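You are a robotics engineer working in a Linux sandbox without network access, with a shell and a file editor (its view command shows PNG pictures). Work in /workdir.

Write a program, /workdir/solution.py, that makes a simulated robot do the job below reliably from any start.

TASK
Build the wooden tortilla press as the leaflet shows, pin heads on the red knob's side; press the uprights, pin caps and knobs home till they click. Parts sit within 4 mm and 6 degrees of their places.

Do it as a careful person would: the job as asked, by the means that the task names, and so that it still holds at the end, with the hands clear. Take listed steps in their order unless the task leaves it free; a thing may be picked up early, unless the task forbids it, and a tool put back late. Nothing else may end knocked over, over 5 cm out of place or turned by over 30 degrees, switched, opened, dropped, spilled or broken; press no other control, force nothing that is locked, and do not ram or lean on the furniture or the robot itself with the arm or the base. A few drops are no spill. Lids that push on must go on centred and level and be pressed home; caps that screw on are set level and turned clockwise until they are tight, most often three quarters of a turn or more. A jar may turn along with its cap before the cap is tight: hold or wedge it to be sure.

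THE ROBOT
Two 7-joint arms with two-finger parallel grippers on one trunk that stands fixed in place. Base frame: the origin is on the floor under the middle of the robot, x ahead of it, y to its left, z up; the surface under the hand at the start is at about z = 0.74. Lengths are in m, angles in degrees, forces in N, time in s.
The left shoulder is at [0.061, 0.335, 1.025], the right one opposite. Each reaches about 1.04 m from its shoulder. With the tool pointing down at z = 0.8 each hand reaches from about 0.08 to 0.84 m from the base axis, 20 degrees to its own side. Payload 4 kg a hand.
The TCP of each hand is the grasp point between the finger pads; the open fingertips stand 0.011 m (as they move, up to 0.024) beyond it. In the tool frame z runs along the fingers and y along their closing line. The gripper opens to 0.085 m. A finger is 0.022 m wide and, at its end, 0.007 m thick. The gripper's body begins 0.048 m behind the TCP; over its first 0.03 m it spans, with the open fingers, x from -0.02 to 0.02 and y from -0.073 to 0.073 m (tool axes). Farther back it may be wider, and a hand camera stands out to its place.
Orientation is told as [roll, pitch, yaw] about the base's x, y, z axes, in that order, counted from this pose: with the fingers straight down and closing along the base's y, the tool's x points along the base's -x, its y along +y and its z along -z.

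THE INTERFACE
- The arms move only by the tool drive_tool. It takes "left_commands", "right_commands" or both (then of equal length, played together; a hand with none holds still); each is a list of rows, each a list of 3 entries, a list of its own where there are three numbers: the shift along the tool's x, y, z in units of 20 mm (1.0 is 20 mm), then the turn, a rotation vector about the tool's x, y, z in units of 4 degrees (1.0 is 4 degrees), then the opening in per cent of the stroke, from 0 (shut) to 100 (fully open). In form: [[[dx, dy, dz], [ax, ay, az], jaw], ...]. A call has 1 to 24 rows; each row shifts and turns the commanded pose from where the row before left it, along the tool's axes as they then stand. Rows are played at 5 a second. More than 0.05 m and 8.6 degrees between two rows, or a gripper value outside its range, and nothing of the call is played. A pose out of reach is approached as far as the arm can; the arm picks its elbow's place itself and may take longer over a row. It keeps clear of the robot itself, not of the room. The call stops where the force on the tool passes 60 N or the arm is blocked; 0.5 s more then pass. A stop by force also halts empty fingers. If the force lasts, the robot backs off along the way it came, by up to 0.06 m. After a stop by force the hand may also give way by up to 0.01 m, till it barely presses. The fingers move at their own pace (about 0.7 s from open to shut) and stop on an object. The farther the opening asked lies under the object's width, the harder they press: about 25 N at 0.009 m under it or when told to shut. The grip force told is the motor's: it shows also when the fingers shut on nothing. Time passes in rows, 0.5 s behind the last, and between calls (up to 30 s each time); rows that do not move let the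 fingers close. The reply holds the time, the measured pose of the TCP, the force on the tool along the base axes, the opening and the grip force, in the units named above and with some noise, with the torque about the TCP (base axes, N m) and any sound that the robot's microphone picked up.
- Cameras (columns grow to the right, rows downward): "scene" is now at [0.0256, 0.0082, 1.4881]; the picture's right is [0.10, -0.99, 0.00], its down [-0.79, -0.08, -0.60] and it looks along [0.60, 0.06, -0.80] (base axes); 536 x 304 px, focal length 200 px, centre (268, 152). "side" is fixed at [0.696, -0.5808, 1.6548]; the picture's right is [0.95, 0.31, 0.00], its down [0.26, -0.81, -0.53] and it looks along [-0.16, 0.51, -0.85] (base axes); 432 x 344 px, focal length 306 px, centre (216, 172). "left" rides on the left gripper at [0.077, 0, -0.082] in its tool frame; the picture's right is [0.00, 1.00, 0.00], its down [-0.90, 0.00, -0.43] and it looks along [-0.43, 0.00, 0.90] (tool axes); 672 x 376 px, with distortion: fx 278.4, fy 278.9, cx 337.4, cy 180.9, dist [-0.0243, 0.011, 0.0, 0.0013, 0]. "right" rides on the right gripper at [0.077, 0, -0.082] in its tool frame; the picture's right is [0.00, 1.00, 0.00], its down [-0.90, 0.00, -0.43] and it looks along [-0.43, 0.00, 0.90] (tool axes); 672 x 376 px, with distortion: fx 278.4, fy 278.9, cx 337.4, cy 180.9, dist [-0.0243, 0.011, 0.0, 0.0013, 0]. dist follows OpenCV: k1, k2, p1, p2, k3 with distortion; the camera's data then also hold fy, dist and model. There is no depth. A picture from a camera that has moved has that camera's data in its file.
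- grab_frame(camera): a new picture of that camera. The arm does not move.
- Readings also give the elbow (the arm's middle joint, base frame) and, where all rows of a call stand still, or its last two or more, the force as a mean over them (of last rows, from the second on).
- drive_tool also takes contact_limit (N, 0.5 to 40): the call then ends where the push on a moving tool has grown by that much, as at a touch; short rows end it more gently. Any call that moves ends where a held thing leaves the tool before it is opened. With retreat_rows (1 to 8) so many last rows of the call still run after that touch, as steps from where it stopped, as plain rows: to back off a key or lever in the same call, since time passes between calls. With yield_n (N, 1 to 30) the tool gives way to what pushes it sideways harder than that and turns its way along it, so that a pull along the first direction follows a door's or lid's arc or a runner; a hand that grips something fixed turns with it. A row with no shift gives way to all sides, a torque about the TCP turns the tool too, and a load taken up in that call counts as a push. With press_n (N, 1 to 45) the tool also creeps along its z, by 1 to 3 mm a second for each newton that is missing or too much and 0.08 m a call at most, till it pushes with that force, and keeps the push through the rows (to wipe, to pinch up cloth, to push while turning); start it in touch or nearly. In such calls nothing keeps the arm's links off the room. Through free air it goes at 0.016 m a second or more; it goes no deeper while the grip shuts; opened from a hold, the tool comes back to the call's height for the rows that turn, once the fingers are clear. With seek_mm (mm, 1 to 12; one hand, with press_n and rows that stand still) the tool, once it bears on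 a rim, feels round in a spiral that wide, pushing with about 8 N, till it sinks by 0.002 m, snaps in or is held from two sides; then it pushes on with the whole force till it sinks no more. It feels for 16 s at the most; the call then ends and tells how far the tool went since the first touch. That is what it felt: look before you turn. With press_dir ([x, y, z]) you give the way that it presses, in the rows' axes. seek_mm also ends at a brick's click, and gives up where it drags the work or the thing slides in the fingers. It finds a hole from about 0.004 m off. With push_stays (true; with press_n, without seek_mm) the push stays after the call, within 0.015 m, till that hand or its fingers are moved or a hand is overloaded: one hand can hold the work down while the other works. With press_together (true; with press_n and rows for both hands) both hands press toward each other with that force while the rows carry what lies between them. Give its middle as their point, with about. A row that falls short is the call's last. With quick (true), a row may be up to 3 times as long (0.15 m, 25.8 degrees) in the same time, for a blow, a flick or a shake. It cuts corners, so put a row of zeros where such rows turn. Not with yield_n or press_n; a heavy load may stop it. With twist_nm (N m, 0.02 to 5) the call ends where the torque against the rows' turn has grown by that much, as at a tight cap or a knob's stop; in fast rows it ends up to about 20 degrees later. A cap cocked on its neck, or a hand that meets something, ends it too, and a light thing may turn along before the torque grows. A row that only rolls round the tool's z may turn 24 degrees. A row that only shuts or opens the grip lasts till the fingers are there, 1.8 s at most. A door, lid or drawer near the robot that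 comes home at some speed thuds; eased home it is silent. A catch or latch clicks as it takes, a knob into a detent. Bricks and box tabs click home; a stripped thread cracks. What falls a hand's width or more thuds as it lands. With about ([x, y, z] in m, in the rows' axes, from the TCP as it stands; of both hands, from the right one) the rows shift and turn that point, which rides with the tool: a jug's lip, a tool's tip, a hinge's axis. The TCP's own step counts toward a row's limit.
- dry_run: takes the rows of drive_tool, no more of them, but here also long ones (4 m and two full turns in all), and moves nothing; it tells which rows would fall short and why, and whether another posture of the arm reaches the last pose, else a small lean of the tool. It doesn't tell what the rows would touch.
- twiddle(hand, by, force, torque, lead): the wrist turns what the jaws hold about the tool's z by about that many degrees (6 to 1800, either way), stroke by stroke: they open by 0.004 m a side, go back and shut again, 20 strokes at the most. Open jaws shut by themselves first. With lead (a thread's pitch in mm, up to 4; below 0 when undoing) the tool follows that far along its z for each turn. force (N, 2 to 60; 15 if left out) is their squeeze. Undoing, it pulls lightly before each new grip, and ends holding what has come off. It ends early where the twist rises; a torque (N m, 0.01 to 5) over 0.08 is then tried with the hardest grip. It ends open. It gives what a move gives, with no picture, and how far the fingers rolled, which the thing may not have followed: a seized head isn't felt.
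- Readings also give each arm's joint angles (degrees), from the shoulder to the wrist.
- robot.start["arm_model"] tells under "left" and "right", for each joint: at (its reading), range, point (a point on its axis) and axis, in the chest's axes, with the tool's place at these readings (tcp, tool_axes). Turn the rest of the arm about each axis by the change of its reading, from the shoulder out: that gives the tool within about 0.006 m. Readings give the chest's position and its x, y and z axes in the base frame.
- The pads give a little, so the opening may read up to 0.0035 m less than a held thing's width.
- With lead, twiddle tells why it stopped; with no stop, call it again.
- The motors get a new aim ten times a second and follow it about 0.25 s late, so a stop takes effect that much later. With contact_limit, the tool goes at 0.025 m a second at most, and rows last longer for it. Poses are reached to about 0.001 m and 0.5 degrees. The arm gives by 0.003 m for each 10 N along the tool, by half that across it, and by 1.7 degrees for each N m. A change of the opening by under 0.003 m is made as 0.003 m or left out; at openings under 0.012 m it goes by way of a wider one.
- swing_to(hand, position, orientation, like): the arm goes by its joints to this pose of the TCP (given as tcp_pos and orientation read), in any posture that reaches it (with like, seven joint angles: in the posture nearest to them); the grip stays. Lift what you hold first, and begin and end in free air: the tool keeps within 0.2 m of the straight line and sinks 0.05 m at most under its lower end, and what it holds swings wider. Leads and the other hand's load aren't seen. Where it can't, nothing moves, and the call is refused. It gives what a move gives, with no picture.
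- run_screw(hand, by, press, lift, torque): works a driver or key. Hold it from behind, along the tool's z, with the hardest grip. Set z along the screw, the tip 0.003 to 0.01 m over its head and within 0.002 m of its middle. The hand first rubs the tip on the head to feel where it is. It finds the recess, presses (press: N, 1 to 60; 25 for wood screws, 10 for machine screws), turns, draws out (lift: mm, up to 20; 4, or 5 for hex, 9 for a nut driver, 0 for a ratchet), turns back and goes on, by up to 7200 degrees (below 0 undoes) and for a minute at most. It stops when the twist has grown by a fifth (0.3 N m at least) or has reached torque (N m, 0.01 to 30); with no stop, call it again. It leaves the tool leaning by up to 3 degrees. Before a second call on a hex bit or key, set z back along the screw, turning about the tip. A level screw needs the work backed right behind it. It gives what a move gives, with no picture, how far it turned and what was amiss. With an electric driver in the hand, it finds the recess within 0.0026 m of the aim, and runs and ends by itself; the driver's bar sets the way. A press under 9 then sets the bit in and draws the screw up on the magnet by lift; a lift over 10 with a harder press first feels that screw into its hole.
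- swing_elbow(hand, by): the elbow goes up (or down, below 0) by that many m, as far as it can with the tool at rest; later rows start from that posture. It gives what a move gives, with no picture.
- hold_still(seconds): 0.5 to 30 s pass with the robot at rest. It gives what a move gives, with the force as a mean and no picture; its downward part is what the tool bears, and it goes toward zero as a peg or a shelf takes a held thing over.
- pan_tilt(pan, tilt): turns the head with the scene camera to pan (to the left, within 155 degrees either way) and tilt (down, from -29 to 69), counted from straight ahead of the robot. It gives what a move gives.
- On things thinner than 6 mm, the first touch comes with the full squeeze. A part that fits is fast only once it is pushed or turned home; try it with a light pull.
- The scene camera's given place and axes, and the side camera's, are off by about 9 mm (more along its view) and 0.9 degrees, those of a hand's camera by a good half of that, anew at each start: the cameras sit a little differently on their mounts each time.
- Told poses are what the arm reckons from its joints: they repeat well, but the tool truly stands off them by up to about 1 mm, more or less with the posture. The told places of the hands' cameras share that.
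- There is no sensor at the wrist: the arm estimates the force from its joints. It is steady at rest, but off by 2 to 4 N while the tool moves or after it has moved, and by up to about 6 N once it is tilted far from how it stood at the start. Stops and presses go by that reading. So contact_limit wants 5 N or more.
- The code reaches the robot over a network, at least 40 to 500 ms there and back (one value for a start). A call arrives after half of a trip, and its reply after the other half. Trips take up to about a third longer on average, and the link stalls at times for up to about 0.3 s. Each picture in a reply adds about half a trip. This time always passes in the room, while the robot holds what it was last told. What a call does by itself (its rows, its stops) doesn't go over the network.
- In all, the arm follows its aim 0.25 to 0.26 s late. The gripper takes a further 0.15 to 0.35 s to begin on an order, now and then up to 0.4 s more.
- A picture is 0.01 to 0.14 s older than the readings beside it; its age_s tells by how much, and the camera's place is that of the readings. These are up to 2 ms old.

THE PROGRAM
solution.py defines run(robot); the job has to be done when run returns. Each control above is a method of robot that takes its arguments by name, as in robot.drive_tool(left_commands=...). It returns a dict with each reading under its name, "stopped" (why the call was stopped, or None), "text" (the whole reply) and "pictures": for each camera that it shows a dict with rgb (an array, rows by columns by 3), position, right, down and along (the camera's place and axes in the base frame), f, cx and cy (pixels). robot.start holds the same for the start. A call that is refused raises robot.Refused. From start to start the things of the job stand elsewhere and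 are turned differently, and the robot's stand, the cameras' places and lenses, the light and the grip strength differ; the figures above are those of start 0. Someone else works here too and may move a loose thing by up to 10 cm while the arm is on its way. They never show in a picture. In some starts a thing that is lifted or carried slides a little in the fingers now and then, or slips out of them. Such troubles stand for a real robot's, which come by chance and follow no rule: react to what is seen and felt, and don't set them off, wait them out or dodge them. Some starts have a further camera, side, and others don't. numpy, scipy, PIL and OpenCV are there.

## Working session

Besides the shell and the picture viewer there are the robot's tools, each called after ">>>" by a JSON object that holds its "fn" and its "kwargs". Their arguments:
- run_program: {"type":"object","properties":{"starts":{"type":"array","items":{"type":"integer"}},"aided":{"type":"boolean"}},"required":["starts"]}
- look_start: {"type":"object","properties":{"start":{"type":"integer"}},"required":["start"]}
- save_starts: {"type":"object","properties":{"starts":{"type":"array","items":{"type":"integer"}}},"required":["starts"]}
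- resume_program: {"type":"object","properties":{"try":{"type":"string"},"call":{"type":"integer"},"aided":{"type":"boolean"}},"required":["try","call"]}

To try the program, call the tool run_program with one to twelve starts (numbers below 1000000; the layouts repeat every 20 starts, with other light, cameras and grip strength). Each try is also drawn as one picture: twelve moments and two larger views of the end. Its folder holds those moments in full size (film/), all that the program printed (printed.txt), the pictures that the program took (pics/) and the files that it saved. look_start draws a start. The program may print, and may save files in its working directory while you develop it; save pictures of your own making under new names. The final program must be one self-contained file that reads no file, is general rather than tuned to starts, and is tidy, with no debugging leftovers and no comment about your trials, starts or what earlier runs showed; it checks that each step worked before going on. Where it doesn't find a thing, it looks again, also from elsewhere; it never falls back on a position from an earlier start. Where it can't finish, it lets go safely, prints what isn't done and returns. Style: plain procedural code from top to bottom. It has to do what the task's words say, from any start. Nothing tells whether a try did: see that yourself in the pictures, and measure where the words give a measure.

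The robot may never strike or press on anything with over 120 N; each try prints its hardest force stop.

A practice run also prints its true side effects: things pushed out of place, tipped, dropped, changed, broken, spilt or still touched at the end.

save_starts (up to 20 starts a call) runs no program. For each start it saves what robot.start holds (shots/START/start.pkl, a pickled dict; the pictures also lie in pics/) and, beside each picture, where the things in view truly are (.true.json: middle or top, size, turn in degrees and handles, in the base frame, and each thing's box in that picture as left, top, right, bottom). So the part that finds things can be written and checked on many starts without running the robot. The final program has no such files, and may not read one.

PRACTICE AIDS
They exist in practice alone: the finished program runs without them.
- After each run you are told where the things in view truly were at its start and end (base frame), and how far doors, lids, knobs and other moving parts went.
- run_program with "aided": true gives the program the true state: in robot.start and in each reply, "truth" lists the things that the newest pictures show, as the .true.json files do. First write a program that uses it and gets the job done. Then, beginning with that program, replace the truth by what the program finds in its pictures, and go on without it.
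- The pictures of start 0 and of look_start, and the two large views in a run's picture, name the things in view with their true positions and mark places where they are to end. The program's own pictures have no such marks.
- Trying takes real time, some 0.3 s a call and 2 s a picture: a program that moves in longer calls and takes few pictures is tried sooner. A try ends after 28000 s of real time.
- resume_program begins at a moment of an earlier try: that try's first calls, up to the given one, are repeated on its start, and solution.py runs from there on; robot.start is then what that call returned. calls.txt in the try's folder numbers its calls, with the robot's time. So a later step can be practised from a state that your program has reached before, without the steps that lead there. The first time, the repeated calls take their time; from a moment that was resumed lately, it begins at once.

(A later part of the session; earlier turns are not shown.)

>>> {"fn": "run_program", "kwargs": {"starts": [236,237,238,239,240,241,242,243,244,245,246,247], "aided": true}}

```text
start 236: the program ran to its end; ended at 1275 s after 795 calls; force stops 0; side effects: none; picture: runs/041_start236/film.png
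truly, at the start (base frame, m): tortilla press base middle [0.624, 0.0, 0.756], turned -100.0 degrees; long pin middle [0.562, -0.348, 0.802], turned -94.0 degrees; short pin middle [0.558, -0.404, 0.79], turned -94.0 degrees; press plate middle [0.583, 0.324, 0.769], turned -2.0 degrees; press lever middle [0.59, 0.179, 0.765], turned -83.0 degrees; hinge cheek middle [0.729, -0.179, 0.749], turned -121.0 degrees; hinge cheek middle [0.705, -0.391, 0.749], turned -148.0 degrees; lever post middle [0.669, -0.163, 0.749], turned -170.0 degrees; lever post middle [0.633, -0.41, 0.798], turned -94.0 degrees; pin cap middle [0.566, -0.292, 0.776], turned -94.0 degrees; pin cap middle [0.571, -0.235, 0.776], turned -94.0 degrees; small red knob middle [0.504, -0.26, 0.782], turned -94.0 degrees; large green knob middle [0.496, -0.365, 0.786], turned -94.0 degrees; socket block middle [0.569, -0.32, 0.754], turned -94.0 degrees; parts board middle [0.579, 0.284, 0.743], turned -83.0 degrees
truly, at the end (base frame, m): tortilla press base middle [0.549, 0.025, 0.756], turned -100.0 degrees; long pin middle [0.658, 0.004, 0.791], turned 170.0 degrees; short pin middle [0.441, 0.041, 0.832], turned 170.0 degrees; press plate middle [0.57, 0.021, 0.795], turned -99.0 degrees; press lever middle [0.559, 0.022, 0.838], turned -100.0 degrees; hinge cheek middle [0.652, -0.027, 0.782], turned -100.0 degrees; hinge cheek middle [0.664, 0.04, 0.782], turned -100.0 degrees; lever post middle [0.437, 0.022, 0.802], turned -99.0 degrees; lever post middle [0.445, 0.065, 0.802], turned -100.0 degrees; pin cap middle [0.448, 0.082, 0.832], turned -10.0 degrees; pin cap middle [0.667, 0.057, 0.791], turned -10.0 degrees; small red knob middle [0.483, -0.023, 0.807], turned -89.0 degrees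; large green knob middle [0.666, 0.003, 0.863], turned -105.0 degrees
The press is built.

start 237: the program ran to its end; ended at 672 s after 445 calls; force stops 0; side effects: none; picture: runs/041_start237/film.png
truly, at the start (base frame, m): tortilla press base middle [0.678, 0.159, 0.756], turned 89.0 degrees; long pin middle [0.622, -0.193, 0.802], turned -93.0 degrees; short pin middle [0.619, -0.25, 0.79], turned -93.0 degrees; press plate middle [0.565, 0.462, 0.769], turned -99.0 degrees; press lever middle [0.619, 0.313, 0.765], turned -91.0 degrees; hinge cheek middle [0.711, 0.0, 0.749], turned -70.0 degrees; hinge cheek middle [0.757, 0.011, 0.749], turned -161.0 degrees; lever post middle [0.761, -0.091, 0.749], turned 90.0 degrees; lever post middle [0.694, -0.253, 0.798], turned -93.0 degrees; pin cap middle [0.625, -0.137, 0.776], turned -93.0 degrees; pin cap middle [0.628, -0.08, 0.776], turned -93.0 degrees; small red knob middle [0.561, -0.106, 0.782], turned -93.0 degrees; large green knob middle [0.556, -0.211, 0.786], turned -93.0 degrees; parts board middle [0.621, 0.418, 0.743], turned -91.0 degrees; socket block middle [0.628, -0.165, 0.754], turned -93.0 degrees
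truly, at the end (base frame, m): tortilla press base middle [0.605, 0.159, 0.756], turned 89.0 degrees; long pin middle [0.498, 0.238, 0.785], turned -1.0 degrees; short pin middle [0.619, -0.25, 0.79], turned -93.0 degrees; press plate middle [0.585, 0.159, 0.795], turned 89.0 degrees; press lever middle [0.619, 0.313, 0.765], turned -91.0 degrees; hinge cheek middle [0.495, 0.127, 0.782], turned -91.0 degrees; hinge cheek middle [0.496, 0.195, 0.782], turned -91.0 degrees; lever post middle [0.761, -0.091, 0.749], turned 90.0 degrees; lever post middle [0.694, -0.253, 0.798], turned -93.0 degrees; pin cap middle [0.625, -0.137, 0.776], turned -93.0 degrees; pin cap middle [0.628, -0.08, 0.776], turned -93.0 degrees; small red knob middle [0.561, -0.106, 0.782], turned -93.0 degrees; large green knob middle [0.556, -0.211, 0.786], turned -93.0 degrees
Trouble: test: left half way
Trouble: no long pin is found
Trouble: no long pin is found
Not done: long pin, cap, red knob, post, post, lever, short pin, cap, green knob

start 238: the program ran to its end; ended at 1217 s after 733 calls; force stops 1, the hardest at 60 N; side effects: none; picture: runs/041_start238/film.png
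truly, at the start (base frame, m): tortilla press base middle [0.507, 0.051, 0.756], turned -80.0 degrees; long pin middle [0.471, -0.283, 0.802], turned -94.0 degrees; short pin middle [0.467, -0.34, 0.79], turned -94.0 degrees; press plate middle [0.431, 0.37, 0.769], turned -21.0 degrees; press lever middle [0.474, 0.215, 0.765], turned -90.0 degrees; hinge cheek middle [0.603, -0.266, 0.749], turned -79.0 degrees; hinge cheek middle [0.57, -0.123, 0.749], turned 153.0 degrees; lever post middle [0.61, -0.19, 0.749], turned 72.0 degrees; lever post middle [0.542, -0.346, 0.798], turned -94.0 degrees; pin cap middle [0.475, -0.227, 0.776], turned -94.0 degrees; pin cap middle [0.479, -0.171, 0.776], turned -94.0 degrees; small red knob middle [0.412, -0.196, 0.782], turned -94.0 degrees; large green knob middle [0.405, -0.301, 0.786], turned -94.0 degrees; parts board middle [0.475, 0.32, 0.743], turned -90.0 degrees; socket block middle [0.478, -0.256, 0.754], turned -94.0 degrees; leaflet middle [0.841, 0.007, 0.873], turned -105.0 degrees
truly, at the end (base frame, m): tortilla press base middle [0.506, -0.028, 0.756], turned -83.0 degrees; long pin middle [0.617, -0.034, 0.792], turned -173.0 degrees; short pin middle [0.467, -0.341, 0.79], turned -94.0 degrees; press plate middle [0.525, -0.028, 0.795], turned -82.0 degrees; press lever middle [0.472, 0.26, 0.765], turned -79.0 degrees; hinge cheek middle [0.611, 0.019, 0.782], turned 97.0 degrees; hinge cheek middle [0.619, -0.048, 0.782], turned -83.0 degrees; lever post middle [0.61, -0.19, 0.749], turned 99.0 degrees; lever post middle [0.542, -0.346, 0.798], turned -94.0 degrees; pin cap middle [0.475, -0.228, 0.776], turned -94.0 degrees; pin cap middle [0.473, 0.392, 0.754], turned -164.0 degrees; small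 red knob middle [0.412, -0.197, 0.782], turned -94.0 degrees; large green knob middle [0.405, -0.302, 0.786], turned -94.0 degrees; mill spindle middle [0.595, 0.598, 0.838], turned -90.0 degrees; parts board middle [0.454, 0.363, 0.743], turned -79.0 degrees
Trouble: test: left half way
Trouble: the cap 1 has missed the pin
Trouble: the cap 1 isn't where it was
Trouble: the base isn't where it was
Trouble: the long pin doesn't go into its place
Trouble: the long pin has slipped out of the fingers
Not done: plate, long pin, cap, red knob, post, post, lever, short pin, cap, green knob

start 239: the program ran to its end; ended at 775 s after 525 calls; force stops 0; side effects: none; picture: runs/041_start239/film.png
truly, at the start (base frame, m): tortilla press base middle [0.589, -0.02, 0.756], turned 105.0 degrees; long pin middle [0.57, -0.338, 0.802], turned -90.0 degrees; short pin middle [0.57, -0.395, 0.79], turned -90.0 degrees; press plate middle [0.574, 0.303, 0.769], turned 95.0 degrees; press lever middle [0.574, 0.173, 0.765], turned -84.0 degrees; hinge cheek middle [0.735, -0.32, 0.749], turned 158.0 degrees; hinge cheek middle [0.699, -0.198, 0.749], turned -73.0 degrees; lever post middle [0.72, -0.255, 0.749], turned 52.0 degrees; lever post middle [0.711, -0.408, 0.749], turned 101.0 degrees; pin cap middle [0.57, -0.282, 0.776], turned -90.0 degrees; pin cap middle [0.57, -0.225, 0.776], turned -90.0 degrees; small red knob middle [0.505, -0.255, 0.782], turned -90.0 degrees; large green knob middle [0.505, -0.36, 0.786], turned -90.0 degrees; socket block middle [0.575, -0.31, 0.754], turned -90.0 degrees; parts board middle [0.583, 0.295, 0.743], turned -81.0 degrees
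truly, at the end (base frame, m): tortilla press base middle [0.542, -0.02, 0.756], turned 105.0 degrees; long pin middle [0.418, 0.026, 0.785], turned 43.0 degrees; short pin middle [0.57, -0.395, 0.79], turned -90.0 degrees; press plate middle [0.522, -0.025, 0.795], turned 105.0 degrees; press lever middle [0.574, 0.173, 0.765], turned -84.0 degrees; hinge cheek middle [0.444, -0.081, 0.782], turned -75.0 degrees; hinge cheek middle [0.427, -0.015, 0.782], turned 105.0 degrees; lever post middle [0.72, -0.255, 0.749], turned 52.0 degrees; lever post middle [0.711, -0.408, 0.749], turned 101.0 degrees; pin cap middle [0.57, -0.282, 0.776], turned -90.0 degrees; pin cap middle [0.57, -0.225, 0.776], turned -90.0 degrees; small red knob middle [0.505, -0.255, 0.782], turned -90.0 degrees; large green knob middle [0.505, -0.36, 0.786], turned -90.0 degrees
Trouble: test: left half way
Trouble: no long pin is found
Trouble: no long pin is found
Not done: long pin, cap, red knob, post, post, lever, short pin, cap, green knob

start 240: the program ran to its end; ended at 1310 s after 837 calls; force stops 0; side effects: none; picture: runs/041_start240/film.png
truly, at the start (base frame, m): tortilla press base middle [0.629, -0.008, 0.756], turned -83.0 degrees; long pin middle [0.556, -0.373, 0.802], turned -78.0 degrees; short pin middle [0.568, -0.429, 0.79], turned -78.0 degrees; press plate middle [0.537, 0.31, 0.769], turned -119.0 degrees; press lever middle [0.529, 0.141, 0.765], turned -92.0 degrees; hinge cheek middle [0.722, -0.245, 0.749], turned -75.0 degrees; hinge cheek middle [0.673, -0.152, 0.749], turned 28.0 degrees; lever post middle [0.701, -0.397, 0.749], turned 95.0 degrees; lever post middle [0.641, -0.413, 0.798], turned -78.0 degrees;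 pin cap middle [0.544, -0.319, 0.776], turned -78.0 degrees; pin cap middle [0.532, -0.263, 0.776], turned -78.0 degrees; small red knob middle [0.475, -0.306, 0.782], turned -78.0 degrees; large green knob middle [0.497, -0.409, 0.786], turned -78.0 degrees; socket block middle [0.555, -0.345, 0.754], turned -78.0 degrees; parts board middle [0.582, 0.278, 0.743], turned -87.0 degrees
truly, at the end (base frame, m): tortilla press base middle [0.549, 0.006, 0.756], turned -79.0 degrees; long pin middle [0.657, 0.026, 0.792], turned 12.0 degrees; short pin middle [0.441, -0.017, 0.831], turned 10.0 degrees; press plate middle [0.569, 0.011, 0.795], turned -79.0 degrees; press lever middle [0.558, 0.009, 0.838], turned -78.0 degrees; hinge cheek middle [0.663, -0.006, 0.782], turned -79.0 degrees; hinge cheek middle [0.65, 0.061, 0.782], turned 101.0 degrees; lever post middle [0.436, 0.007, 0.802], turned 101.0 degrees; lever post middle [0.445, -0.037, 0.802], turned -79.0 degrees; pin cap middle [0.433, 0.024, 0.831], turned 11.0 degrees; pin cap middle [0.647, 0.078, 0.792], turned 11.0 degrees; small red knob middle [0.504, -0.061, 0.807], turned -68.0 degrees; large green knob middle [0.665, 0.031, 0.863], turned -81.0 degrees
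Trouble: test: left half way
The press is built.

start 241: the program ran to its end; ended at 1252 s after 750 calls; force stops 0; side effects: none; picture: runs/041_start241/film.png
truly, at the start (base frame, m): tortilla press base middle [0.675, 0.103, 0.756], turned 97.0 degrees; long pin middle [0.62, -0.238, 0.802], turned -90.0 degrees; short pin middle [0.62, -0.295, 0.79], turned -90.0 degrees; press plate middle [0.651, 0.424, 0.769], turned 7.0 degrees; press lever middle [0.606, 0.282, 0.765], turned -88.0 degrees; hinge cheek middle [0.718, -0.056, 0.749], turned -165.0 degrees; hinge cheek middle [0.791, -0.179, 0.749], turned 109.0 degrees; lever post middle [0.794, -0.087, 0.749], turned -90.0 degrees; lever post middle [0.753, -0.3, 0.749], turned 94.0 degrees; pin cap middle [0.62, -0.182, 0.776], turned -90.0 degrees; pin cap middle [0.62, -0.125, 0.776], turned -90.0 degrees; small red knob middle [0.555, -0.155, 0.782], turned -90.0 degrees; large green knob middle [0.555, -0.26, 0.786], turned -90.0 degrees; socket block middle [0.625, -0.21, 0.754], turned -90.0 degrees; parts board middle [0.603, 0.387, 0.743], turned -88.0 degrees
truly, at the end (base frame, m): tortilla press base middle [0.594, 0.059, 0.756], turned 97.0 degrees; long pin middle [0.475, 0.124, 0.784], turned 44.0 degrees; short pin middle [0.62, -0.295, 0.79], turned -90.0 degrees; press plate middle [0.573, 0.057, 0.795], turned 97.0 degrees; press lever middle [0.606, 0.282, 0.765], turned -88.0 degrees; hinge cheek middle [0.488, 0.012, 0.782], turned 97.0 degrees; hinge cheek middle [0.48, 0.08, 0.782], turned 97.0 degrees; lever post middle [0.794, -0.087, 0.749], turned -90.0 degrees; lever post middle [0.753, -0.3, 0.749], turned 94.0 degrees; pin cap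 middle [0.616, -0.178, 0.776], turned -89.0 degrees; pin cap middle [0.62, -0.125, 0.776], turned -90.0 degrees; small red knob middle [0.555, -0.155, 0.782], turned -90.0 degrees; large green knob middle [0.555, -0.26, 0.786], turned -90.0 degrees
Trouble: the base isn't where it was
Trouble: the plate has slipped out of the fingers
Trouble: the long pin has slipped out of the fingers
Trouble: the long pin has slipped out of the fingers
Trouble: test: left half way
Trouble: the long pin isn't fully in its place
Trouble: no long pin is found
Not done: long pin, cap, red knob, post, post, lever, short pin, cap, green knob

start 242: the program ran to its end; ended at 1400 s after 875 calls; force stops 0; side effects: none; picture: runs/041_start242/film.png
truly, at the start (base frame, m): tortilla press base middle [0.661, -0.07, 0.756], turned -94.0 degrees; long pin middle [0.62, -0.388, 0.802], turned -90.0 degrees; short pin middle [0.62, -0.445, 0.79], turned -90.0 degrees; press plate middle [0.601, 0.267, 0.769], turned -85.0 degrees; press lever middle [0.636, 0.094, 0.764], turned -90.0 degrees; hinge cheek middle [0.773, -0.288, 0.749], turned 143.0 degrees; hinge cheek middle [0.708, -0.219, 0.749], turned 130.0 degrees; lever post middle [0.752, -0.35, 0.749], turned -90.0 degrees; lever post middle [0.778, -0.46, 0.749], turned 40.0 degrees; pin cap middle [0.62, -0.332, 0.776], turned -90.0 degrees; pin cap middle [0.62, -0.275, 0.776], turned -90.0 degrees; small red knob middle [0.555, -0.305, 0.782], turned -90.0 degrees; large green knob middle [0.555, -0.41, 0.786], turned -90.0 degrees; socket block middle [0.625, -0.36, 0.754], turned -90.0 degrees; parts board middle [0.604, 0.232, 0.743], turned -85.0 degrees
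truly, at the end (base frame, m): tortilla press base middle [0.598, -0.045, 0.756], turned -87.0 degrees; long pin middle [0.488, 0.166, 0.751], turned 170.0 degrees; short pin middle [0.62, -0.445, 0.79], turned -90.0 degrees; press plate middle [0.619, -0.044, 0.795], turned -87.0 degrees; press lever middle [0.637, 0.08, 0.759], turned -84.0 degrees; hinge cheek middle [0.71, -0.073, 0.782], turned -87.0 degrees; hinge cheek middle [0.706, -0.005, 0.782], turned -87.0 degrees; lever post middle [0.752, -0.35, 0.749], turned -90.0 degrees; lever post middle [0.778, -0.46, 0.749], turned 40.0 degrees; pin cap middle [0.62, -0.332, 0.776], turned -90.0 degrees; pin cap middle [0.62, -0.275, 0.776], turned -90.0 degrees; small red knob middle [0.555, -0.305, 0.782], turned -90.0 degrees; large green knob middle [0.555, -0.41, 0.786], turned -90.0 degrees
Trouble: the long pin doesn't go into its place
Trouble: no good grip on a long pin is found
Trouble: the long pin can't be grasped
Trouble: the long pin can't be grasped
Trouble: the long pin didn't slide as it should
Not done: long pin, cap, red knob, post, post, lever, short pin, cap, green knob

start 243: the program ran to its end; ended at 2367 s after 1460 calls; force stops 0; side effects: none; picture: runs/041_start243/film.png
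truly, at the start (base frame, m): tortilla press base middle [0.5, -0.059, 0.756], turned 81.0 degrees; long pin middle [0.461, -0.332, 0.802], turned -91.0 degrees; short pin middle [0.46, -0.389, 0.79], turned -91.0 degrees; press plate middle [0.459, 0.315, 0.769], turned -84.0 degrees; press lever middle [0.473, 0.176, 0.765], turned -84.0 degrees; hinge cheek middle [0.602, -0.28, 0.768], turned 60.0 degrees; hinge cheek middle [0.599, -0.235, 0.749], turned 103.0 degrees; lever post middle [0.601, -0.334, 0.749], turned -72.0 degrees; lever post middle [0.535, -0.39, 0.798], turned -91.0 degrees; pin cap middle [0.461, -0.276, 0.776], turned -91.0 degrees; pin cap middle [0.462, -0.219, 0.776], turned -91.0 degrees; small red knob middle [0.397, -0.249, 0.782], turned -91.0 degrees; large green knob middle [0.396, -0.354, 0.786], turned -91.0 degrees; socket block middle [0.466, -0.304, 0.754], turned -91.0 degrees; parts board middle [0.463, 0.28, 0.743], turned -84.0 degrees
truly, at the end (base frame, m): tortilla press base middle [0.478, -0.122, 0.756], turned 63.0 degrees; long pin middle [0.381, -0.07, 0.791], turned 153.0 degrees; short pin middle [0.577, -0.171, 0.832], turned -27.0 degrees; press plate middle [0.461, -0.113, 0.795], turned 63.0 degrees; press lever middle [0.471, -0.119, 0.838], turned 63.0 degrees; hinge cheek middle [0.396, -0.042, 0.782], turned 63.0 degrees; hinge cheek middle [0.365, -0.102, 0.782], turned 63.0 degrees; lever post middle [0.566, -0.192, 0.802], turned -117.0 degrees; lever post middle [0.586, -0.153, 0.802], turned -117.0 degrees; pin cap middle [0.357, -0.118, 0.791], turned -27.0 degrees; pin cap middle [0.559, -0.207, 0.832], turned 153.0 degrees; small red knob middle [0.557, -0.097, 0.807], turned -118.0 degrees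; large green knob middle [0.374, -0.069, 0.863], turned -150.0 degrees; socket block middle [0.425, -0.354, 0.754], turned -101.0 degrees; mill spindle middle [0.595, 0.548, 0.838], turned -90.0 degrees; spindle block middle [0.595, 0.57, 0.758], turned -90.0 degrees
Trouble: no long pin is found
Trouble: the post 2 isn't where it was
Trouble: the base isn't where it was
Trouble: the short pin doesn't go into its place
Trouble: the short pin isn't where it was
Trouble: the cap 2 has slipped out of the fingers
Trouble: the fingers missed the cap 2
The press is built.

start 244: the program ran to its end; ended at 795 s after 492 calls; force stops 0; side effects: none; picture: runs/041_start244/film.png
truly, at the start (base frame, m): tortilla press base middle [0.603, 0.024, 0.756], turned -113.0 degrees; long pin middle [0.57, -0.288, 0.802], turned -90.0 degrees; short pin middle [0.57, -0.345, 0.79], turned -90.0 degrees; press plate middle [0.59, 0.361, 0.769], turned -82.0 degrees; press lever middle [0.575, 0.221, 0.765], turned -89.0 degrees; hinge cheek middle [0.73, -0.145, 0.749], turned 113.0 degrees; hinge cheek middle [0.645, -0.232, 0.778], turned -90.0 degrees; lever post middle [0.706, -0.289, 0.788], turned -36.0 degrees; lever post middle [0.723, -0.362, 0.749], turned -75.0 degrees; pin cap middle [0.57, -0.232, 0.776], turned -90.0 degrees; pin cap middle [0.57, -0.175, 0.776], turned -90.0 degrees; small red knob middle [0.505, -0.205, 0.782], turned -90.0 degrees; large green knob middle [0.505, -0.31, 0.786], turned -90.0 degrees; socket block middle [0.575, -0.26, 0.754], turned -90.0 degrees; parts board middle [0.574, 0.326, 0.743], turned -89.0 degrees
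truly, at the end (base frame, m): tortilla press base middle [0.528, -0.026, 0.756], turned -114.0 degrees; long pin middle [0.611, -0.167, 0.778], turned -170.0 degrees; short pin middle [0.562, -0.366, 0.79], turned -91.0 degrees; press plate middle [0.547, -0.036, 0.795], turned -114.0 degrees; press lever middle [0.575, 0.221, 0.765], turned -89.0 degrees; hinge cheek middle [0.614, -0.103, 0.782], turned 65.0 degrees; hinge cheek middle [0.642, -0.041, 0.782], turned -115.0 degrees; lever post middle [0.706, -0.289, 0.788], turned -36.0 degrees; lever post middle [0.723, -0.362, 0.749], turned -75.0 degrees; pin cap middle [0.566, -0.253, 0.776], turned -92.0 degrees; pin cap middle [0.564, -0.194, 0.776], turned -93.0 degrees; small red knob middle [0.502, -0.223, 0.782], turned -92.0 degrees; large green knob middle [0.498, -0.328, 0.786], turned -92.0 degrees
Trouble: test: left half way
Trouble: the base isn't where it was
Trouble: the long pin isn't fully in its place
Trouble: the base isn't where it was
Trouble: the long pin has slipped out of the fingers
Not done: plate, long pin, cap, red knob, post, post, lever, short pin, cap, green knob

start 245: the program ran to its end; ended at 1249 s after 839 calls; force stops 0; side effects: none; picture: runs/041_start245/film.png
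truly, at the start (base frame, m): tortilla press base middle [0.521, -0.005, 0.756], turned -96.0 degrees; long pin middle [0.475, -0.293, 0.802], turned -92.0 degrees; short pin middle [0.473, -0.35, 0.79], turned -92.0 degrees; press plate middle [0.465, 0.341, 0.769], turned -83.0 degrees; press lever middle [0.519, 0.16, 0.763], turned -95.0 degrees; hinge cheek middle [0.62, -0.163, 0.749], turned 22.0 degrees; hinge cheek middle [0.643, -0.219, 0.758], turned -91.0 degrees; lever post middle [0.615, -0.341, 0.749], turned -117.0 degrees; lever post middle [0.548, -0.352, 0.798], turned -92.0 degrees; pin cap middle [0.476, -0.237, 0.776], turned -92.0 degrees; pin cap middle [0.478, -0.18, 0.776], turned -92.0 degrees; small red knob middle [0.412, -0.208, 0.782], turned -92.0 degrees; large green knob middle [0.409, -0.313, 0.786], turned -92.0 degrees; socket block middle [0.481, -0.265, 0.754], turned -92.0 degrees; parts board middle [0.469, 0.307, 0.743], turned -83.0 degrees; leaflet middle [0.829, 0.061, 0.873], turned -98.0 degrees
truly, at the end (base frame, m): tortilla press base middle [0.523, -0.004, 0.756], turned -96.0 degrees; long pin middle [0.632, -0.016, 0.791], turned 174.0 degrees; short pin middle [0.414, 0.005, 0.831], turned -6.0 degrees; press plate middle [0.543, -0.007, 0.795], turned -96.0 degrees; press lever middle [0.532, -0.005, 0.838], turned -96.0 degrees; hinge cheek middle [0.629, -0.049, 0.782], turned -96.0 degrees; hinge cheek middle [0.636, 0.019, 0.782], turned -96.0 degrees; lever post middle [0.411, -0.014, 0.802], turned -96.0 degrees; lever post middle [0.416, 0.03, 0.802], turned -96.0 degrees; pin cap middle [0.418, 0.047, 0.831], turned -6.0 degrees; pin cap middle [0.638, 0.037, 0.791], turned 174.0 degrees; small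 red knob middle [0.459, -0.056, 0.807], turned -98.0 degrees; large green knob middle [0.641, -0.016, 0.863], turned -114.0 degrees; mill spindle middle [0.595, 0.598, 0.838], turned -90.0 degrees; parts board middle [0.469, 0.307, 0.743], turned -83.0 degrees; spindle block middle [0.595, 0.62, 0.758], turned -90.0 degrees
Trouble: test: left half way
The press is built.

start 246: the program ran to its end; ended at 1321 s after 864 calls; force stops 0; side effects: none; picture: runs/041_start246/film.png
truly, at the start (base frame, m): tortilla press base middle [0.661, 0.07, 0.756], turned 5.0 degrees; long pin middle [0.62, -0.238, 0.802], turned -90.0 degrees; short pin middle [0.62, -0.295, 0.79], turned -90.0 degrees; press plate middle [0.543, 0.41, 0.769], turned -83.0 degrees; press lever middle [0.624, 0.265, 0.765], turned -90.0 degrees; hinge cheek middle [0.779, -0.113, 0.749], turned 32.0 degrees; hinge cheek middle [0.781, -0.177, 0.749], turned -156.0 degrees; lever post middle [0.763, -0.273, 0.749], turned 107.0 degrees; lever post middle [0.695, -0.295, 0.798], turned -90.0 degrees; pin cap middle [0.62, -0.182, 0.776], turned -90.0 degrees; pin cap middle [0.62, -0.125, 0.776], turned -90.0 degrees; small red knob middle [0.555, -0.155, 0.782], turned -90.0 degrees; large green knob middle [0.555, -0.26, 0.786], turned -90.0 degrees; socket block middle [0.625, -0.21, 0.754], turned -90.0 degrees; parts board middle [0.625, 0.37, 0.743], turned -90.0 degrees
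truly, at the end (base frame, m): tortilla press base middle [0.587, 0.058, 0.756], turned 10.0 degrees; long pin middle [0.57, 0.167, 0.791], turned -80.0 degrees; short pin middle [0.606, -0.05, 0.831], turned 100.0 degrees; press plate middle [0.584, 0.078, 0.795], turned 10.0 degrees; press lever middle [0.586, 0.066, 0.838], turned 9.0 degrees; hinge cheek middle [0.602, 0.172, 0.782], turned -170.0 degrees; hinge cheek middle [0.535, 0.161, 0.782], turned -170.0 degrees; lever post middle [0.584, -0.054, 0.802], turned -170.0 degrees; lever post middle [0.627, -0.046, 0.802], turned 9.0 degrees; pin cap middle [0.566, -0.057, 0.831], turned 100.0 degrees; pin cap middle [0.518, 0.158, 0.791], turned 100.0 degrees; small red knob middle [0.654, 0.011, 0.807], turned -80.0 degrees; large green knob middle [0.568, 0.174, 0.863], turned -169.0 degrees
Trouble: the fingers met something beside the base
The press is built.

start 247: the program ran to its end; ended at 1418 s after 905 calls; force stops 0; side effects: none; picture: runs/041_start247/film.png
truly, at the start (base frame, m): tortilla press base middle [0.482, 0.013, 0.756], turned -94.0 degrees; long pin middle [0.47, -0.288, 0.802], turned -90.0 degrees; short pin middle [0.47, -0.345, 0.79], turned -90.0 degrees; press plate middle [0.45, 0.342, 0.769], turned -90.0 degrees; press lever middle [0.449, 0.202, 0.765], turned -90.0 degrees; hinge cheek middle [0.613, -0.133, 0.749], turned -172.0 degrees; hinge cheek middle [0.629, -0.207, 0.749], turned -154.0 degrees; lever post middle [0.545, -0.288, 0.798], turned -90.0 degrees; lever post middle [0.6, -0.347, 0.749], turned -83.0 degrees; pin cap middle [0.47, -0.232, 0.776], turned -90.0 degrees; pin cap middle [0.47, -0.175, 0.776], turned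 -90.0 degrees; small red knob middle [0.405, -0.205, 0.782], turned -90.0 degrees; large green knob middle [0.405, -0.31, 0.786], turned -90.0 degrees; socket block middle [0.475, -0.26, 0.754], turned -90.0 degrees; parts board middle [0.45, 0.307, 0.743], turned -90.0 degrees; leaflet middle [0.823, 0.015, 0.873], turned -89.0 degrees
truly, at the end (base frame, m): tortilla press base middle [0.483, 0.027, 0.756], turned -90.0 degrees; long pin middle [0.593, 0.026, 0.792], turned 0.0 degrees; short pin middle [0.373, 0.026, 0.832], turned 0.0 degrees; press plate middle [0.504, 0.027, 0.795], turned -90.0 degrees; press lever middle [0.493, 0.027, 0.838], turned -90.0 degrees; hinge cheek middle [0.593, -0.008, 0.782], turned -90.0 degrees; hinge cheek middle [0.593, 0.06, 0.782], turned -90.0 degrees; lever post middle [0.373, 0.05, 0.802], turned -90.0 degrees; lever post middle [0.373, 0.006, 0.802], turned -90.0 degrees; pin cap middle [0.373, 0.067, 0.831], turned 0.0 degrees; pin cap middle [0.593, 0.079, 0.791], turned -180.0 degrees; small red knob middle [0.426, -0.032, 0.807], turned -89.0 degrees; large green knob middle [0.602, 0.027, 0.863], turned -120.0 degrees; mill spindle middle [0.595, 0.598, 0.838], turned -90.0 degrees; parts board middle [0.45, 0.307, 0.743], turned -90.0 degrees
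Trouble: test: left half way
The press is built.
```

```bash
cd /workdir; for s in 236 237 238 239 240 241 242 243 244 245 246 247; do echo "== $s"; grep -h "TEST\|TROUBLE\|base followed\|\] across \|hunted long\|hunted short\|sits long\|sits short" runs/041_start$s/log.txt | cut -c1-175; done
```

```text
== 236
[302 511s/75] TEST long pin across 4.5
[308 518s/76] base followed 0.657 [ 5.3693 19.885   0.1387] base err [ 0.7  0.4 -0.4] tilt 0/0
[321 546s/79] across long pin [203. 262. 537. 710.] [ 2.6 -0.1 -0.8] [-0.3 -4.9  0.3] [0.2 0. ] 50
[342 574s/80] sits long pin [-0.   0.3 11.5] [ 0. -0.] long pin err [ 0.9 -0.8  0.3] tilt 90/90
[358 594s/81] sits long pin [0.5 0.3 0.3] [ 0. -0.] long pin err [ 1.2 -0.7 -0.1] tilt 90/90
[497 817s/101] across post 2 [191. 226. 623. 949.] [-0.2  0.2  3.5] [-0.   0.4 -0.4] [0.2 0.1] 77
[642 1040s/113] TEST short pin across -4.5
[648 1047s/117] base followed 0.6885 [-0.1095 18.5441 -0.0607] base err [ 1.6 -0.2 -0.5] tilt 0/0
[662 1079s/120] across short pin [ 177.  203.  953. 1352.] [-0.7  0.4 -0.3] [-0.1  4.9  0. ] [0.3 0. ] 102
[680 1103s/121] sits short pin [-0.2 -0.3 11.6] [ 0. -0.] short pin err [0.5 0.3 0.1] tilt 90/90
[695 1123s/122] sits short pin [-0.6 -0.5  0.6] [0.1 0. ] short pin err [0.1 0.1 0.4] tilt 90/90
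== 237
[268 414s/70] TEST long pin threaded -3.0
[272 420s/70] TROUBLE test: left half way 
[359 548s/88] TROUBLE no long pin is found Traceback (most recent call last):
[443 666s/100] TROUBLE no long pin is found Traceback (most recent call last):
== 238
[124 248s/69] across cheek 1 [116. 133. 325. 338.] [ 0.5 -0.3 -0.3] [-0.2 -0.2 -0.2] [1.1 0.1] 21
[266 472s/87] TEST long pin threaded -4.5
[270 478s/87] TROUBLE test: left half way 
[335 573s/94] sits long pin [ 0.2 -0.  -0.3] [ 0. -0.] long pin err [-13.8  77.7   7.6] tilt 90/78
[402 673s/101] TROUBLE the cap 1 has missed the pin 
[432 728s/109] TROUBLE the cap 1 isn't where it was 
[517 856s/119] TROUBLE the base isn't where it was 
[607 1018s/145] hunted long pin 0.6025 long pin err [ 0.4  0.9 -0.2] tilt 102/78
[681 1139s/155] base followed 0.774 [ 1.5977 -5.0119 -0.1865] base err [-0.7  1.5 -0.6] tilt 0/0
[691 1156s/157] across long pin [ 70. 132. 530. 683.] [ 0.  -0.1  0.2] [-0.1 -0.1  0. ] [0.6 0.1] 116
[703 1172s/159] base followed 0.6143 [-1.658  11.1096 -0.1122] base err [-1.   0.2 -0.4] tilt 0/0
[706 1176s/161] base followed 0.6472 [-2.7704 12.6507 -0.0842] base err [-0.3  1.8 -0.5] tilt 0/0
[709 1180s/161] base followed 0.5127 [-1.3509  8.5915  0.2614] base err [-0.1 -0.3 -0.3] tilt 0/0
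[712 1183s/162] base followed 0.6347 [-2.947  12.4476 -0.1229] base err [-0.3  1.3 -0.4] tilt 0/0
[715 1187s/165] base followed 0.5593 [-4.2043 12.5984  0.3918] base err [-0.9  0.5  0. ] tilt 0/0
[718 1192s/166] base followed 0.5456 [-5.8666 12.2538  0.2449] base err [-3.9  2.3 -0.7] tilt 0/1
[721 1196s/168] base followed 0.5468 [-5.3598 11.0406  0.1337] base err [-1.3  0.5 -0.6] tilt 0/0
[724 1200s/170] base followed 0.5434 [-3.2819  9.4311  0.0998] base err [-0.4  0.3 -0.5] tilt 0/0
[728 1208s/170] TROUBLE the long pin doesn't go into its place 
[731 1212s/170] TROUBLE the long pin has slipped out of the fingers 
== 239
[283 421s/72] TEST long pin threaded 4.5
[287 427s/72] TROUBLE test: left half way 
[413 593s/93] TROUBLE no long pin is found Traceback (most recent call last):
[523 768s/113] TROUBLE no long pin is found Traceback (most recent call last):
== 240
[236 408s/65] TEST long pin across -4.5
[241 414s/68] base followed 0.6698 [ 0.0045 21.0942 -0.0664] base err [ 0.2  0.8 -0.2] tilt 0/0
[252 436s/71] across long pin [229. 260. 671. 998.] [-0.9 -0.  -0.7] [0.  4.2 0. ] [0.3 0.1] 40
[273 464s/73] sits long pin [ 0.3  0.2 10.5] [0.1 0. ] long pin err [0.4 0.5 0.9] tilt 90/90
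[287 482s/74] sits long pin [0.4 0.1 0.4] [0. 0.] long pin err [0.8 0.1 0.7] tilt 90/90
[517 820s/99] across post 2 [164. 174. 580. 763.] [ 0.3  0.2 -0.4] [ 0.1  0.3 -0.3] [0.2 0. ] 79
[608 965s/108] TEST short pin threaded 4.5
[612 971s/109] TROUBLE test: left half way 
[681 1076s/121] hunted short pin 0.5371 short pin err [-0.7  0.5  0.3] tilt 101/79
[724 1134s/125] sits short pin [ 0.5 -0.3 10.9] [-0. -0.] short pin err [-0.1  0.9  1.3] tilt 89/90
[740 1156s/126] sits short pin [ 0.8 -0.2  0. ] [ 0. -0.] short pin err [-0.1  0.2  0.6] tilt 90/90
== 241
[72 152s/54] TROUBLE the base isn't where it was 
[276 495s/86] TROUBLE the plate has slipped out of the fingers 
[381 661s/100] TROUBLE the long pin has slipped out of the fingers 
[454 783s/111] hunted long pin 0.8478 long pin err [ 0.5  0.1 -0.2] tilt 5/174
[472 822s/113] TROUBLE the long pin has slipped out of the fingers 
[544 934s/123] hunted long pin 0.8213 long pin err [-0.2 -0.3  0.1] tilt 86/94
[574 978s/125] TEST long pin threaded 4.5
[578 985s/125] TROUBLE test: left half way 
[647 1089s/133] sits long pin [ 0.   1.5 17.8] [0. 0.] long pin err [  4.1 -60.2   8.6] tilt 90/78
[647 1089s/133] TROUBLE the long pin isn't fully in its place 
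[748 1246s/151] TROUBLE no long pin is found Traceback (most recent call last):
== 242
[339 594s/83] TEST long pin blind 4.5
[345 601s/86] base followed 0.6824 [ 2.1555 18.6877  0.1923] base err [0.5 0.2 0. ] tilt 0/0
[354 614s/89] base followed 0.7548 [ 1.2437 18.4073  0.1175] base err [0.4 0.  0.2] tilt 0/0
[360 622s/89] TROUBLE the long pin doesn't go into its place 
[486 820s/109] hunted long pin 0.8173 long pin err [-0.5 -0.1  0.1] tilt 86/94
[570 938s/116] TROUBLE no good grip on a long pin is found 
[638 1046s/126] hunted long pin 0.5486 long pin err [ 4.  -2.5 -6.6] tilt 84/94
[638 1046s/126] TROUBLE the long pin can't be grasped 
[722 1176s/138] hunted long pin 0.5609 long pin err [ 4.4 -1.  -6.4] tilt 86/94
[722 1176s/138] TROUBLE the long pin can't be grasped 
[788 1274s/146] hunted long pin 0.7434 long pin err [ 0.3 -0.1  0.1] tilt 85/94
[872 1393s/153] TROUBLE the long pin didn't slide as it should 
== 243
[229 392s/68] TROUBLE no long pin is found Traceback (most recent call last):
[294 489s/82] hunted long pin 0.8708 long pin err [-0.1 -0.1  0.2] tilt 0/180
[294 489s/84] hunted short pin 0.8632 short pin err [ 0.5 -0.2 -0.2] tilt 0/180
[325 540s/86] TEST long pin across 3.0
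[346 565s/88] sits long pin [-0.3  0.2 10.8] [ 0. -0.] long pin err [-0.5  0.7  0.2] tilt 90/90
[362 586s/89] sits long pin [0.6 0.  0.1] [ 0. -0.] long pin err [-0.  -0.5 -0.2] tilt 90/90
[463 768s/121] across red knob [ 86. 115. 202. 323.] [1.2 0.3 0.1] [ 1.  -3.9 -0.4] [1.  0.3] 76
[503 830s/124] TROUBLE the post 2 isn't where it was 
[713 1156s/149] TEST short pin across 4.5
[729 1181s/153] across short pin [131. 151. 184. 572.] [ 1.8 -0.  -0.7] [-0.  -4.1  0. ] [1.2 0.3] 118
[745 1209s/158] TROUBLE the base isn't where it was 
[879 1438s/197] base followed 0.8266 [-2.2635 -6.4862  0.1233] base err [ 0.5 -0.2 -0. ] tilt 0/0
[891 1465s/199] across short pin [ 65.  99. 655. 832.] [ 1.9  0.  -0.8] [-0.1  1.4  0. ] [0.3 0. ] 148
[895 1472s/202] base followed 0.8383 [ -4.0033 -14.4474   0.1307] base err [-0.3  0.2  0.3] tilt 0/0
[898 1478s/205] base followed 0.7916 [ -5.6605 -16.2438  -0.1936] base err [0.6 0.5 0.2] tilt 0/0
[902 1486s/208] base followed 0.8503 [ -4.2627 -11.0334   0.1527] base err [-0.1  0.3  0.3] tilt 0/0
[905 1492s/211] base followed 0.8337 [-1.756  -5.3495  0.1675] base err [-0.5 -0.2  0.5] tilt 0/0
[909 1500s/215] base followed 0.8421 [-1.9948 -7.1714  0.07  ] base err [-0.   0.3  0.5] tilt 0/0
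[913 1509s/215] TROUBLE the short pin doesn't go into its place 
[949 1574s/224] TROUBLE the short pin isn't where it was 
[1049 1728s/245] hunted short pin 0.6158 short pin err [-0.4 -0.1  0.1] tilt 84/95
[1130 1850s/257] sits short pin [ 0.6 -0.1  9.5] [-0.   0.2] short pin err [-0.5  0.3  0.9] tilt 89/90
[1146 1871s/258] sits short pin [ 1.1 -0.5 -0.1] [ 0. -0.] short pin err [ 0.3 -0.2  0.1] tilt 90/90
[1160 1895s/260] TROUBLE the cap 2 has slipped out of the fingers 
[1246 2030s/277] sits short pin [ 0.6 -0.3  0.6] [0.  0.1] short pin err [-0.3 -0.3  0.2] tilt 90/90
[1259 2055s/279] TROUBLE the fingers missed the cap 2 
[1340 2178s/292] sits short pin [ 0.6 -0.4  0.1] [ 0. -0.] short pin err [ 0.4 -0.3 -0.2] tilt 90/90
[1445 2338s/308] across green knob [ 87. 125. 192. 247.] [ 0.3  0.  -0.5] [ 0.  -0.5 -0.1] [0.7 0.4] 250
== 244
[263 444s/70] TEST long pin threaded 4.5
[267 450s/70] TROUBLE test: left half way 
[336 557s/80] TROUBLE the base isn't where it was 
[399 653s/96] sits long pin [ 0.9  0.7 16.9] [ 0.  -0.8] long pin err [21.2 56.6  7.3] tilt 90/78
[399 653s/96] TROUBLE the long pin isn't fully in its place 
[467 753s/108] hunted long pin 0.5273 long pin err [0.3 1.  0.1] tilt 102/78
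[486 783s/112] TROUBLE the base isn't where it was 
[489 788s/112] TROUBLE the long pin has slipped out of the fingers 
== 245
[133 248s/67] across cheek 2 [128. 150. 315. 336.] [-0.1 -0.3 -0.3] [-0.   1.2 -0.2] [0.7 0.4] 23
[210 364s/77] across cheek 1 [184. 231. 484. 576.] [-0.4  0.   0.5] [-0.1  0.2 -0.1] [0.3 0. ] 35
[296 485s/84] TEST long pin threaded -3.0
[300 491s/84] TROUBLE test: left half way 
[365 577s/94] hunted long pin 0.5257 long pin err [ 0.5 -0.2 -0.1] tilt 99/82
[414 636s/97] sits long pin [ 0.4 -0.1 10.2] [ 0. -0.] long pin err [0.6 0.2 0.2] tilt 90/90
[430 655s/98] sits long pin [ 0.9 -0.1  0.3] [ 0. -0.] long pin err [ 0.5 -0.2 -0.3] tilt 90/90
[679 1021s/130] TEST short pin across 3.0
[697 1050s/133] across short pin [144. 177. 794. 972.] [-0.4  0.   0.5] [-0.  -0.6 -0.1] [0.6 0.1] 111
[713 1069s/135] sits short pin [ 1.1  0.2 11.1] [ 0.2 -0.2] short pin err [ 1.6 -0.1  0.1] tilt 90/90
[729 1088s/136] sits short pin [0.6 0.2 0.3] [0.1 0.1] short pin err [ 0.5 -0.6  0.4] tilt 90/90
== 246
[78 167s/57] TROUBLE the fingers met something beside the base 
[343 579s/97] TEST long pin across 3.0
[347 582s/99] base followed 0.6178 [-20.8809  -1.8624   0.2179] base err [ 0.  -1.7 -0.3] tilt 0/0
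[359 602s/101] across long pin [217. 240. 208. 311.] [ 0.8 -0.3  0.5] [-0.  -2.4 -0.2] [0.3 0. ] 56
[377 624s/103] sits long pin [ 0.8  0.  19.6] [0. 0.] long pin err [-0.7 -1.7  0.4] tilt 90/90
[393 643s/104] sits long pin [ 0.2  0.6 -0.3] [0. 0.] long pin err [-0.5 -2.1  0.8] tilt 90/90
[536 856s/117] across post 1 [224. 261. 410. 654.] [-0.3 -0.1  0.4] [-0.   0.  -0.3] [0.5 0.1] 82
[713 1112s/137] TEST short pin across 3.0
[728 1129s/138] sits short pin [ 1.  -0.1 21.3] [0. 0.] short pin err [-1.3 -1.8 -0.8] tilt 90/88
[744 1148s/139] sits short pin [-0.1 -0.   0.8] [ 0. -0.] short pin err [-1.6 -1.5  0.7] tilt 90/90
== 247
[199 357s/79] across cheek 2 [128. 152. 309. 318.] [ 0.2  0.1 -0.5] [0.1 0.8 0. ] [0.4 0. ] 33
[279 479s/89] TEST long pin across 3.0
[285 486s/90] base followed 0.6546 [ 3.5341 20.9313  0.0367] base err [-0.6  0.3  0.4] tilt 0/0
[295 504s/93] across long pin [190. 254. 496. 695.] [ 0.8 -0.3  0.1] [ 0.  -2.8 -0. ] [0. 0.] 48
[316 531s/94] sits long pin [-0.1  0.2 10.7] [ 0. -0.] long pin err [-1.   0.   1.6] tilt 90/90
[332 550s/95] sits long pin [0.5 0.2 0.7] [ 0. -0.] long pin err [-0.5  0.2  0.7] tilt 90/90
[435 705s/109] across red knob [ 65.  88. 285. 385.] [-0.2 -0.1  0. ] [ 0.1  0.4 -0. ] [0.6 0. ] 69
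[643 1005s/125] TEST short pin threaded 3.0
[647 1011s/125] TROUBLE test: left half way 
[743 1172s/141] hunted short pin 0.6423 short pin err [-0.1 -0.3  0.2] tilt 100/79
[786 1230s/146] sits short pin [ 1.2 -0.1  8.6] [0.1 0. ] short pin err [ 0.4 -0.1 -0.4] tilt 90/90
[802 1250s/148] sits short pin [ 0.9 -0.2  0. ] [0. 0.] short pin err [ 0.2 -0.2  0. ] tilt 90/90
```

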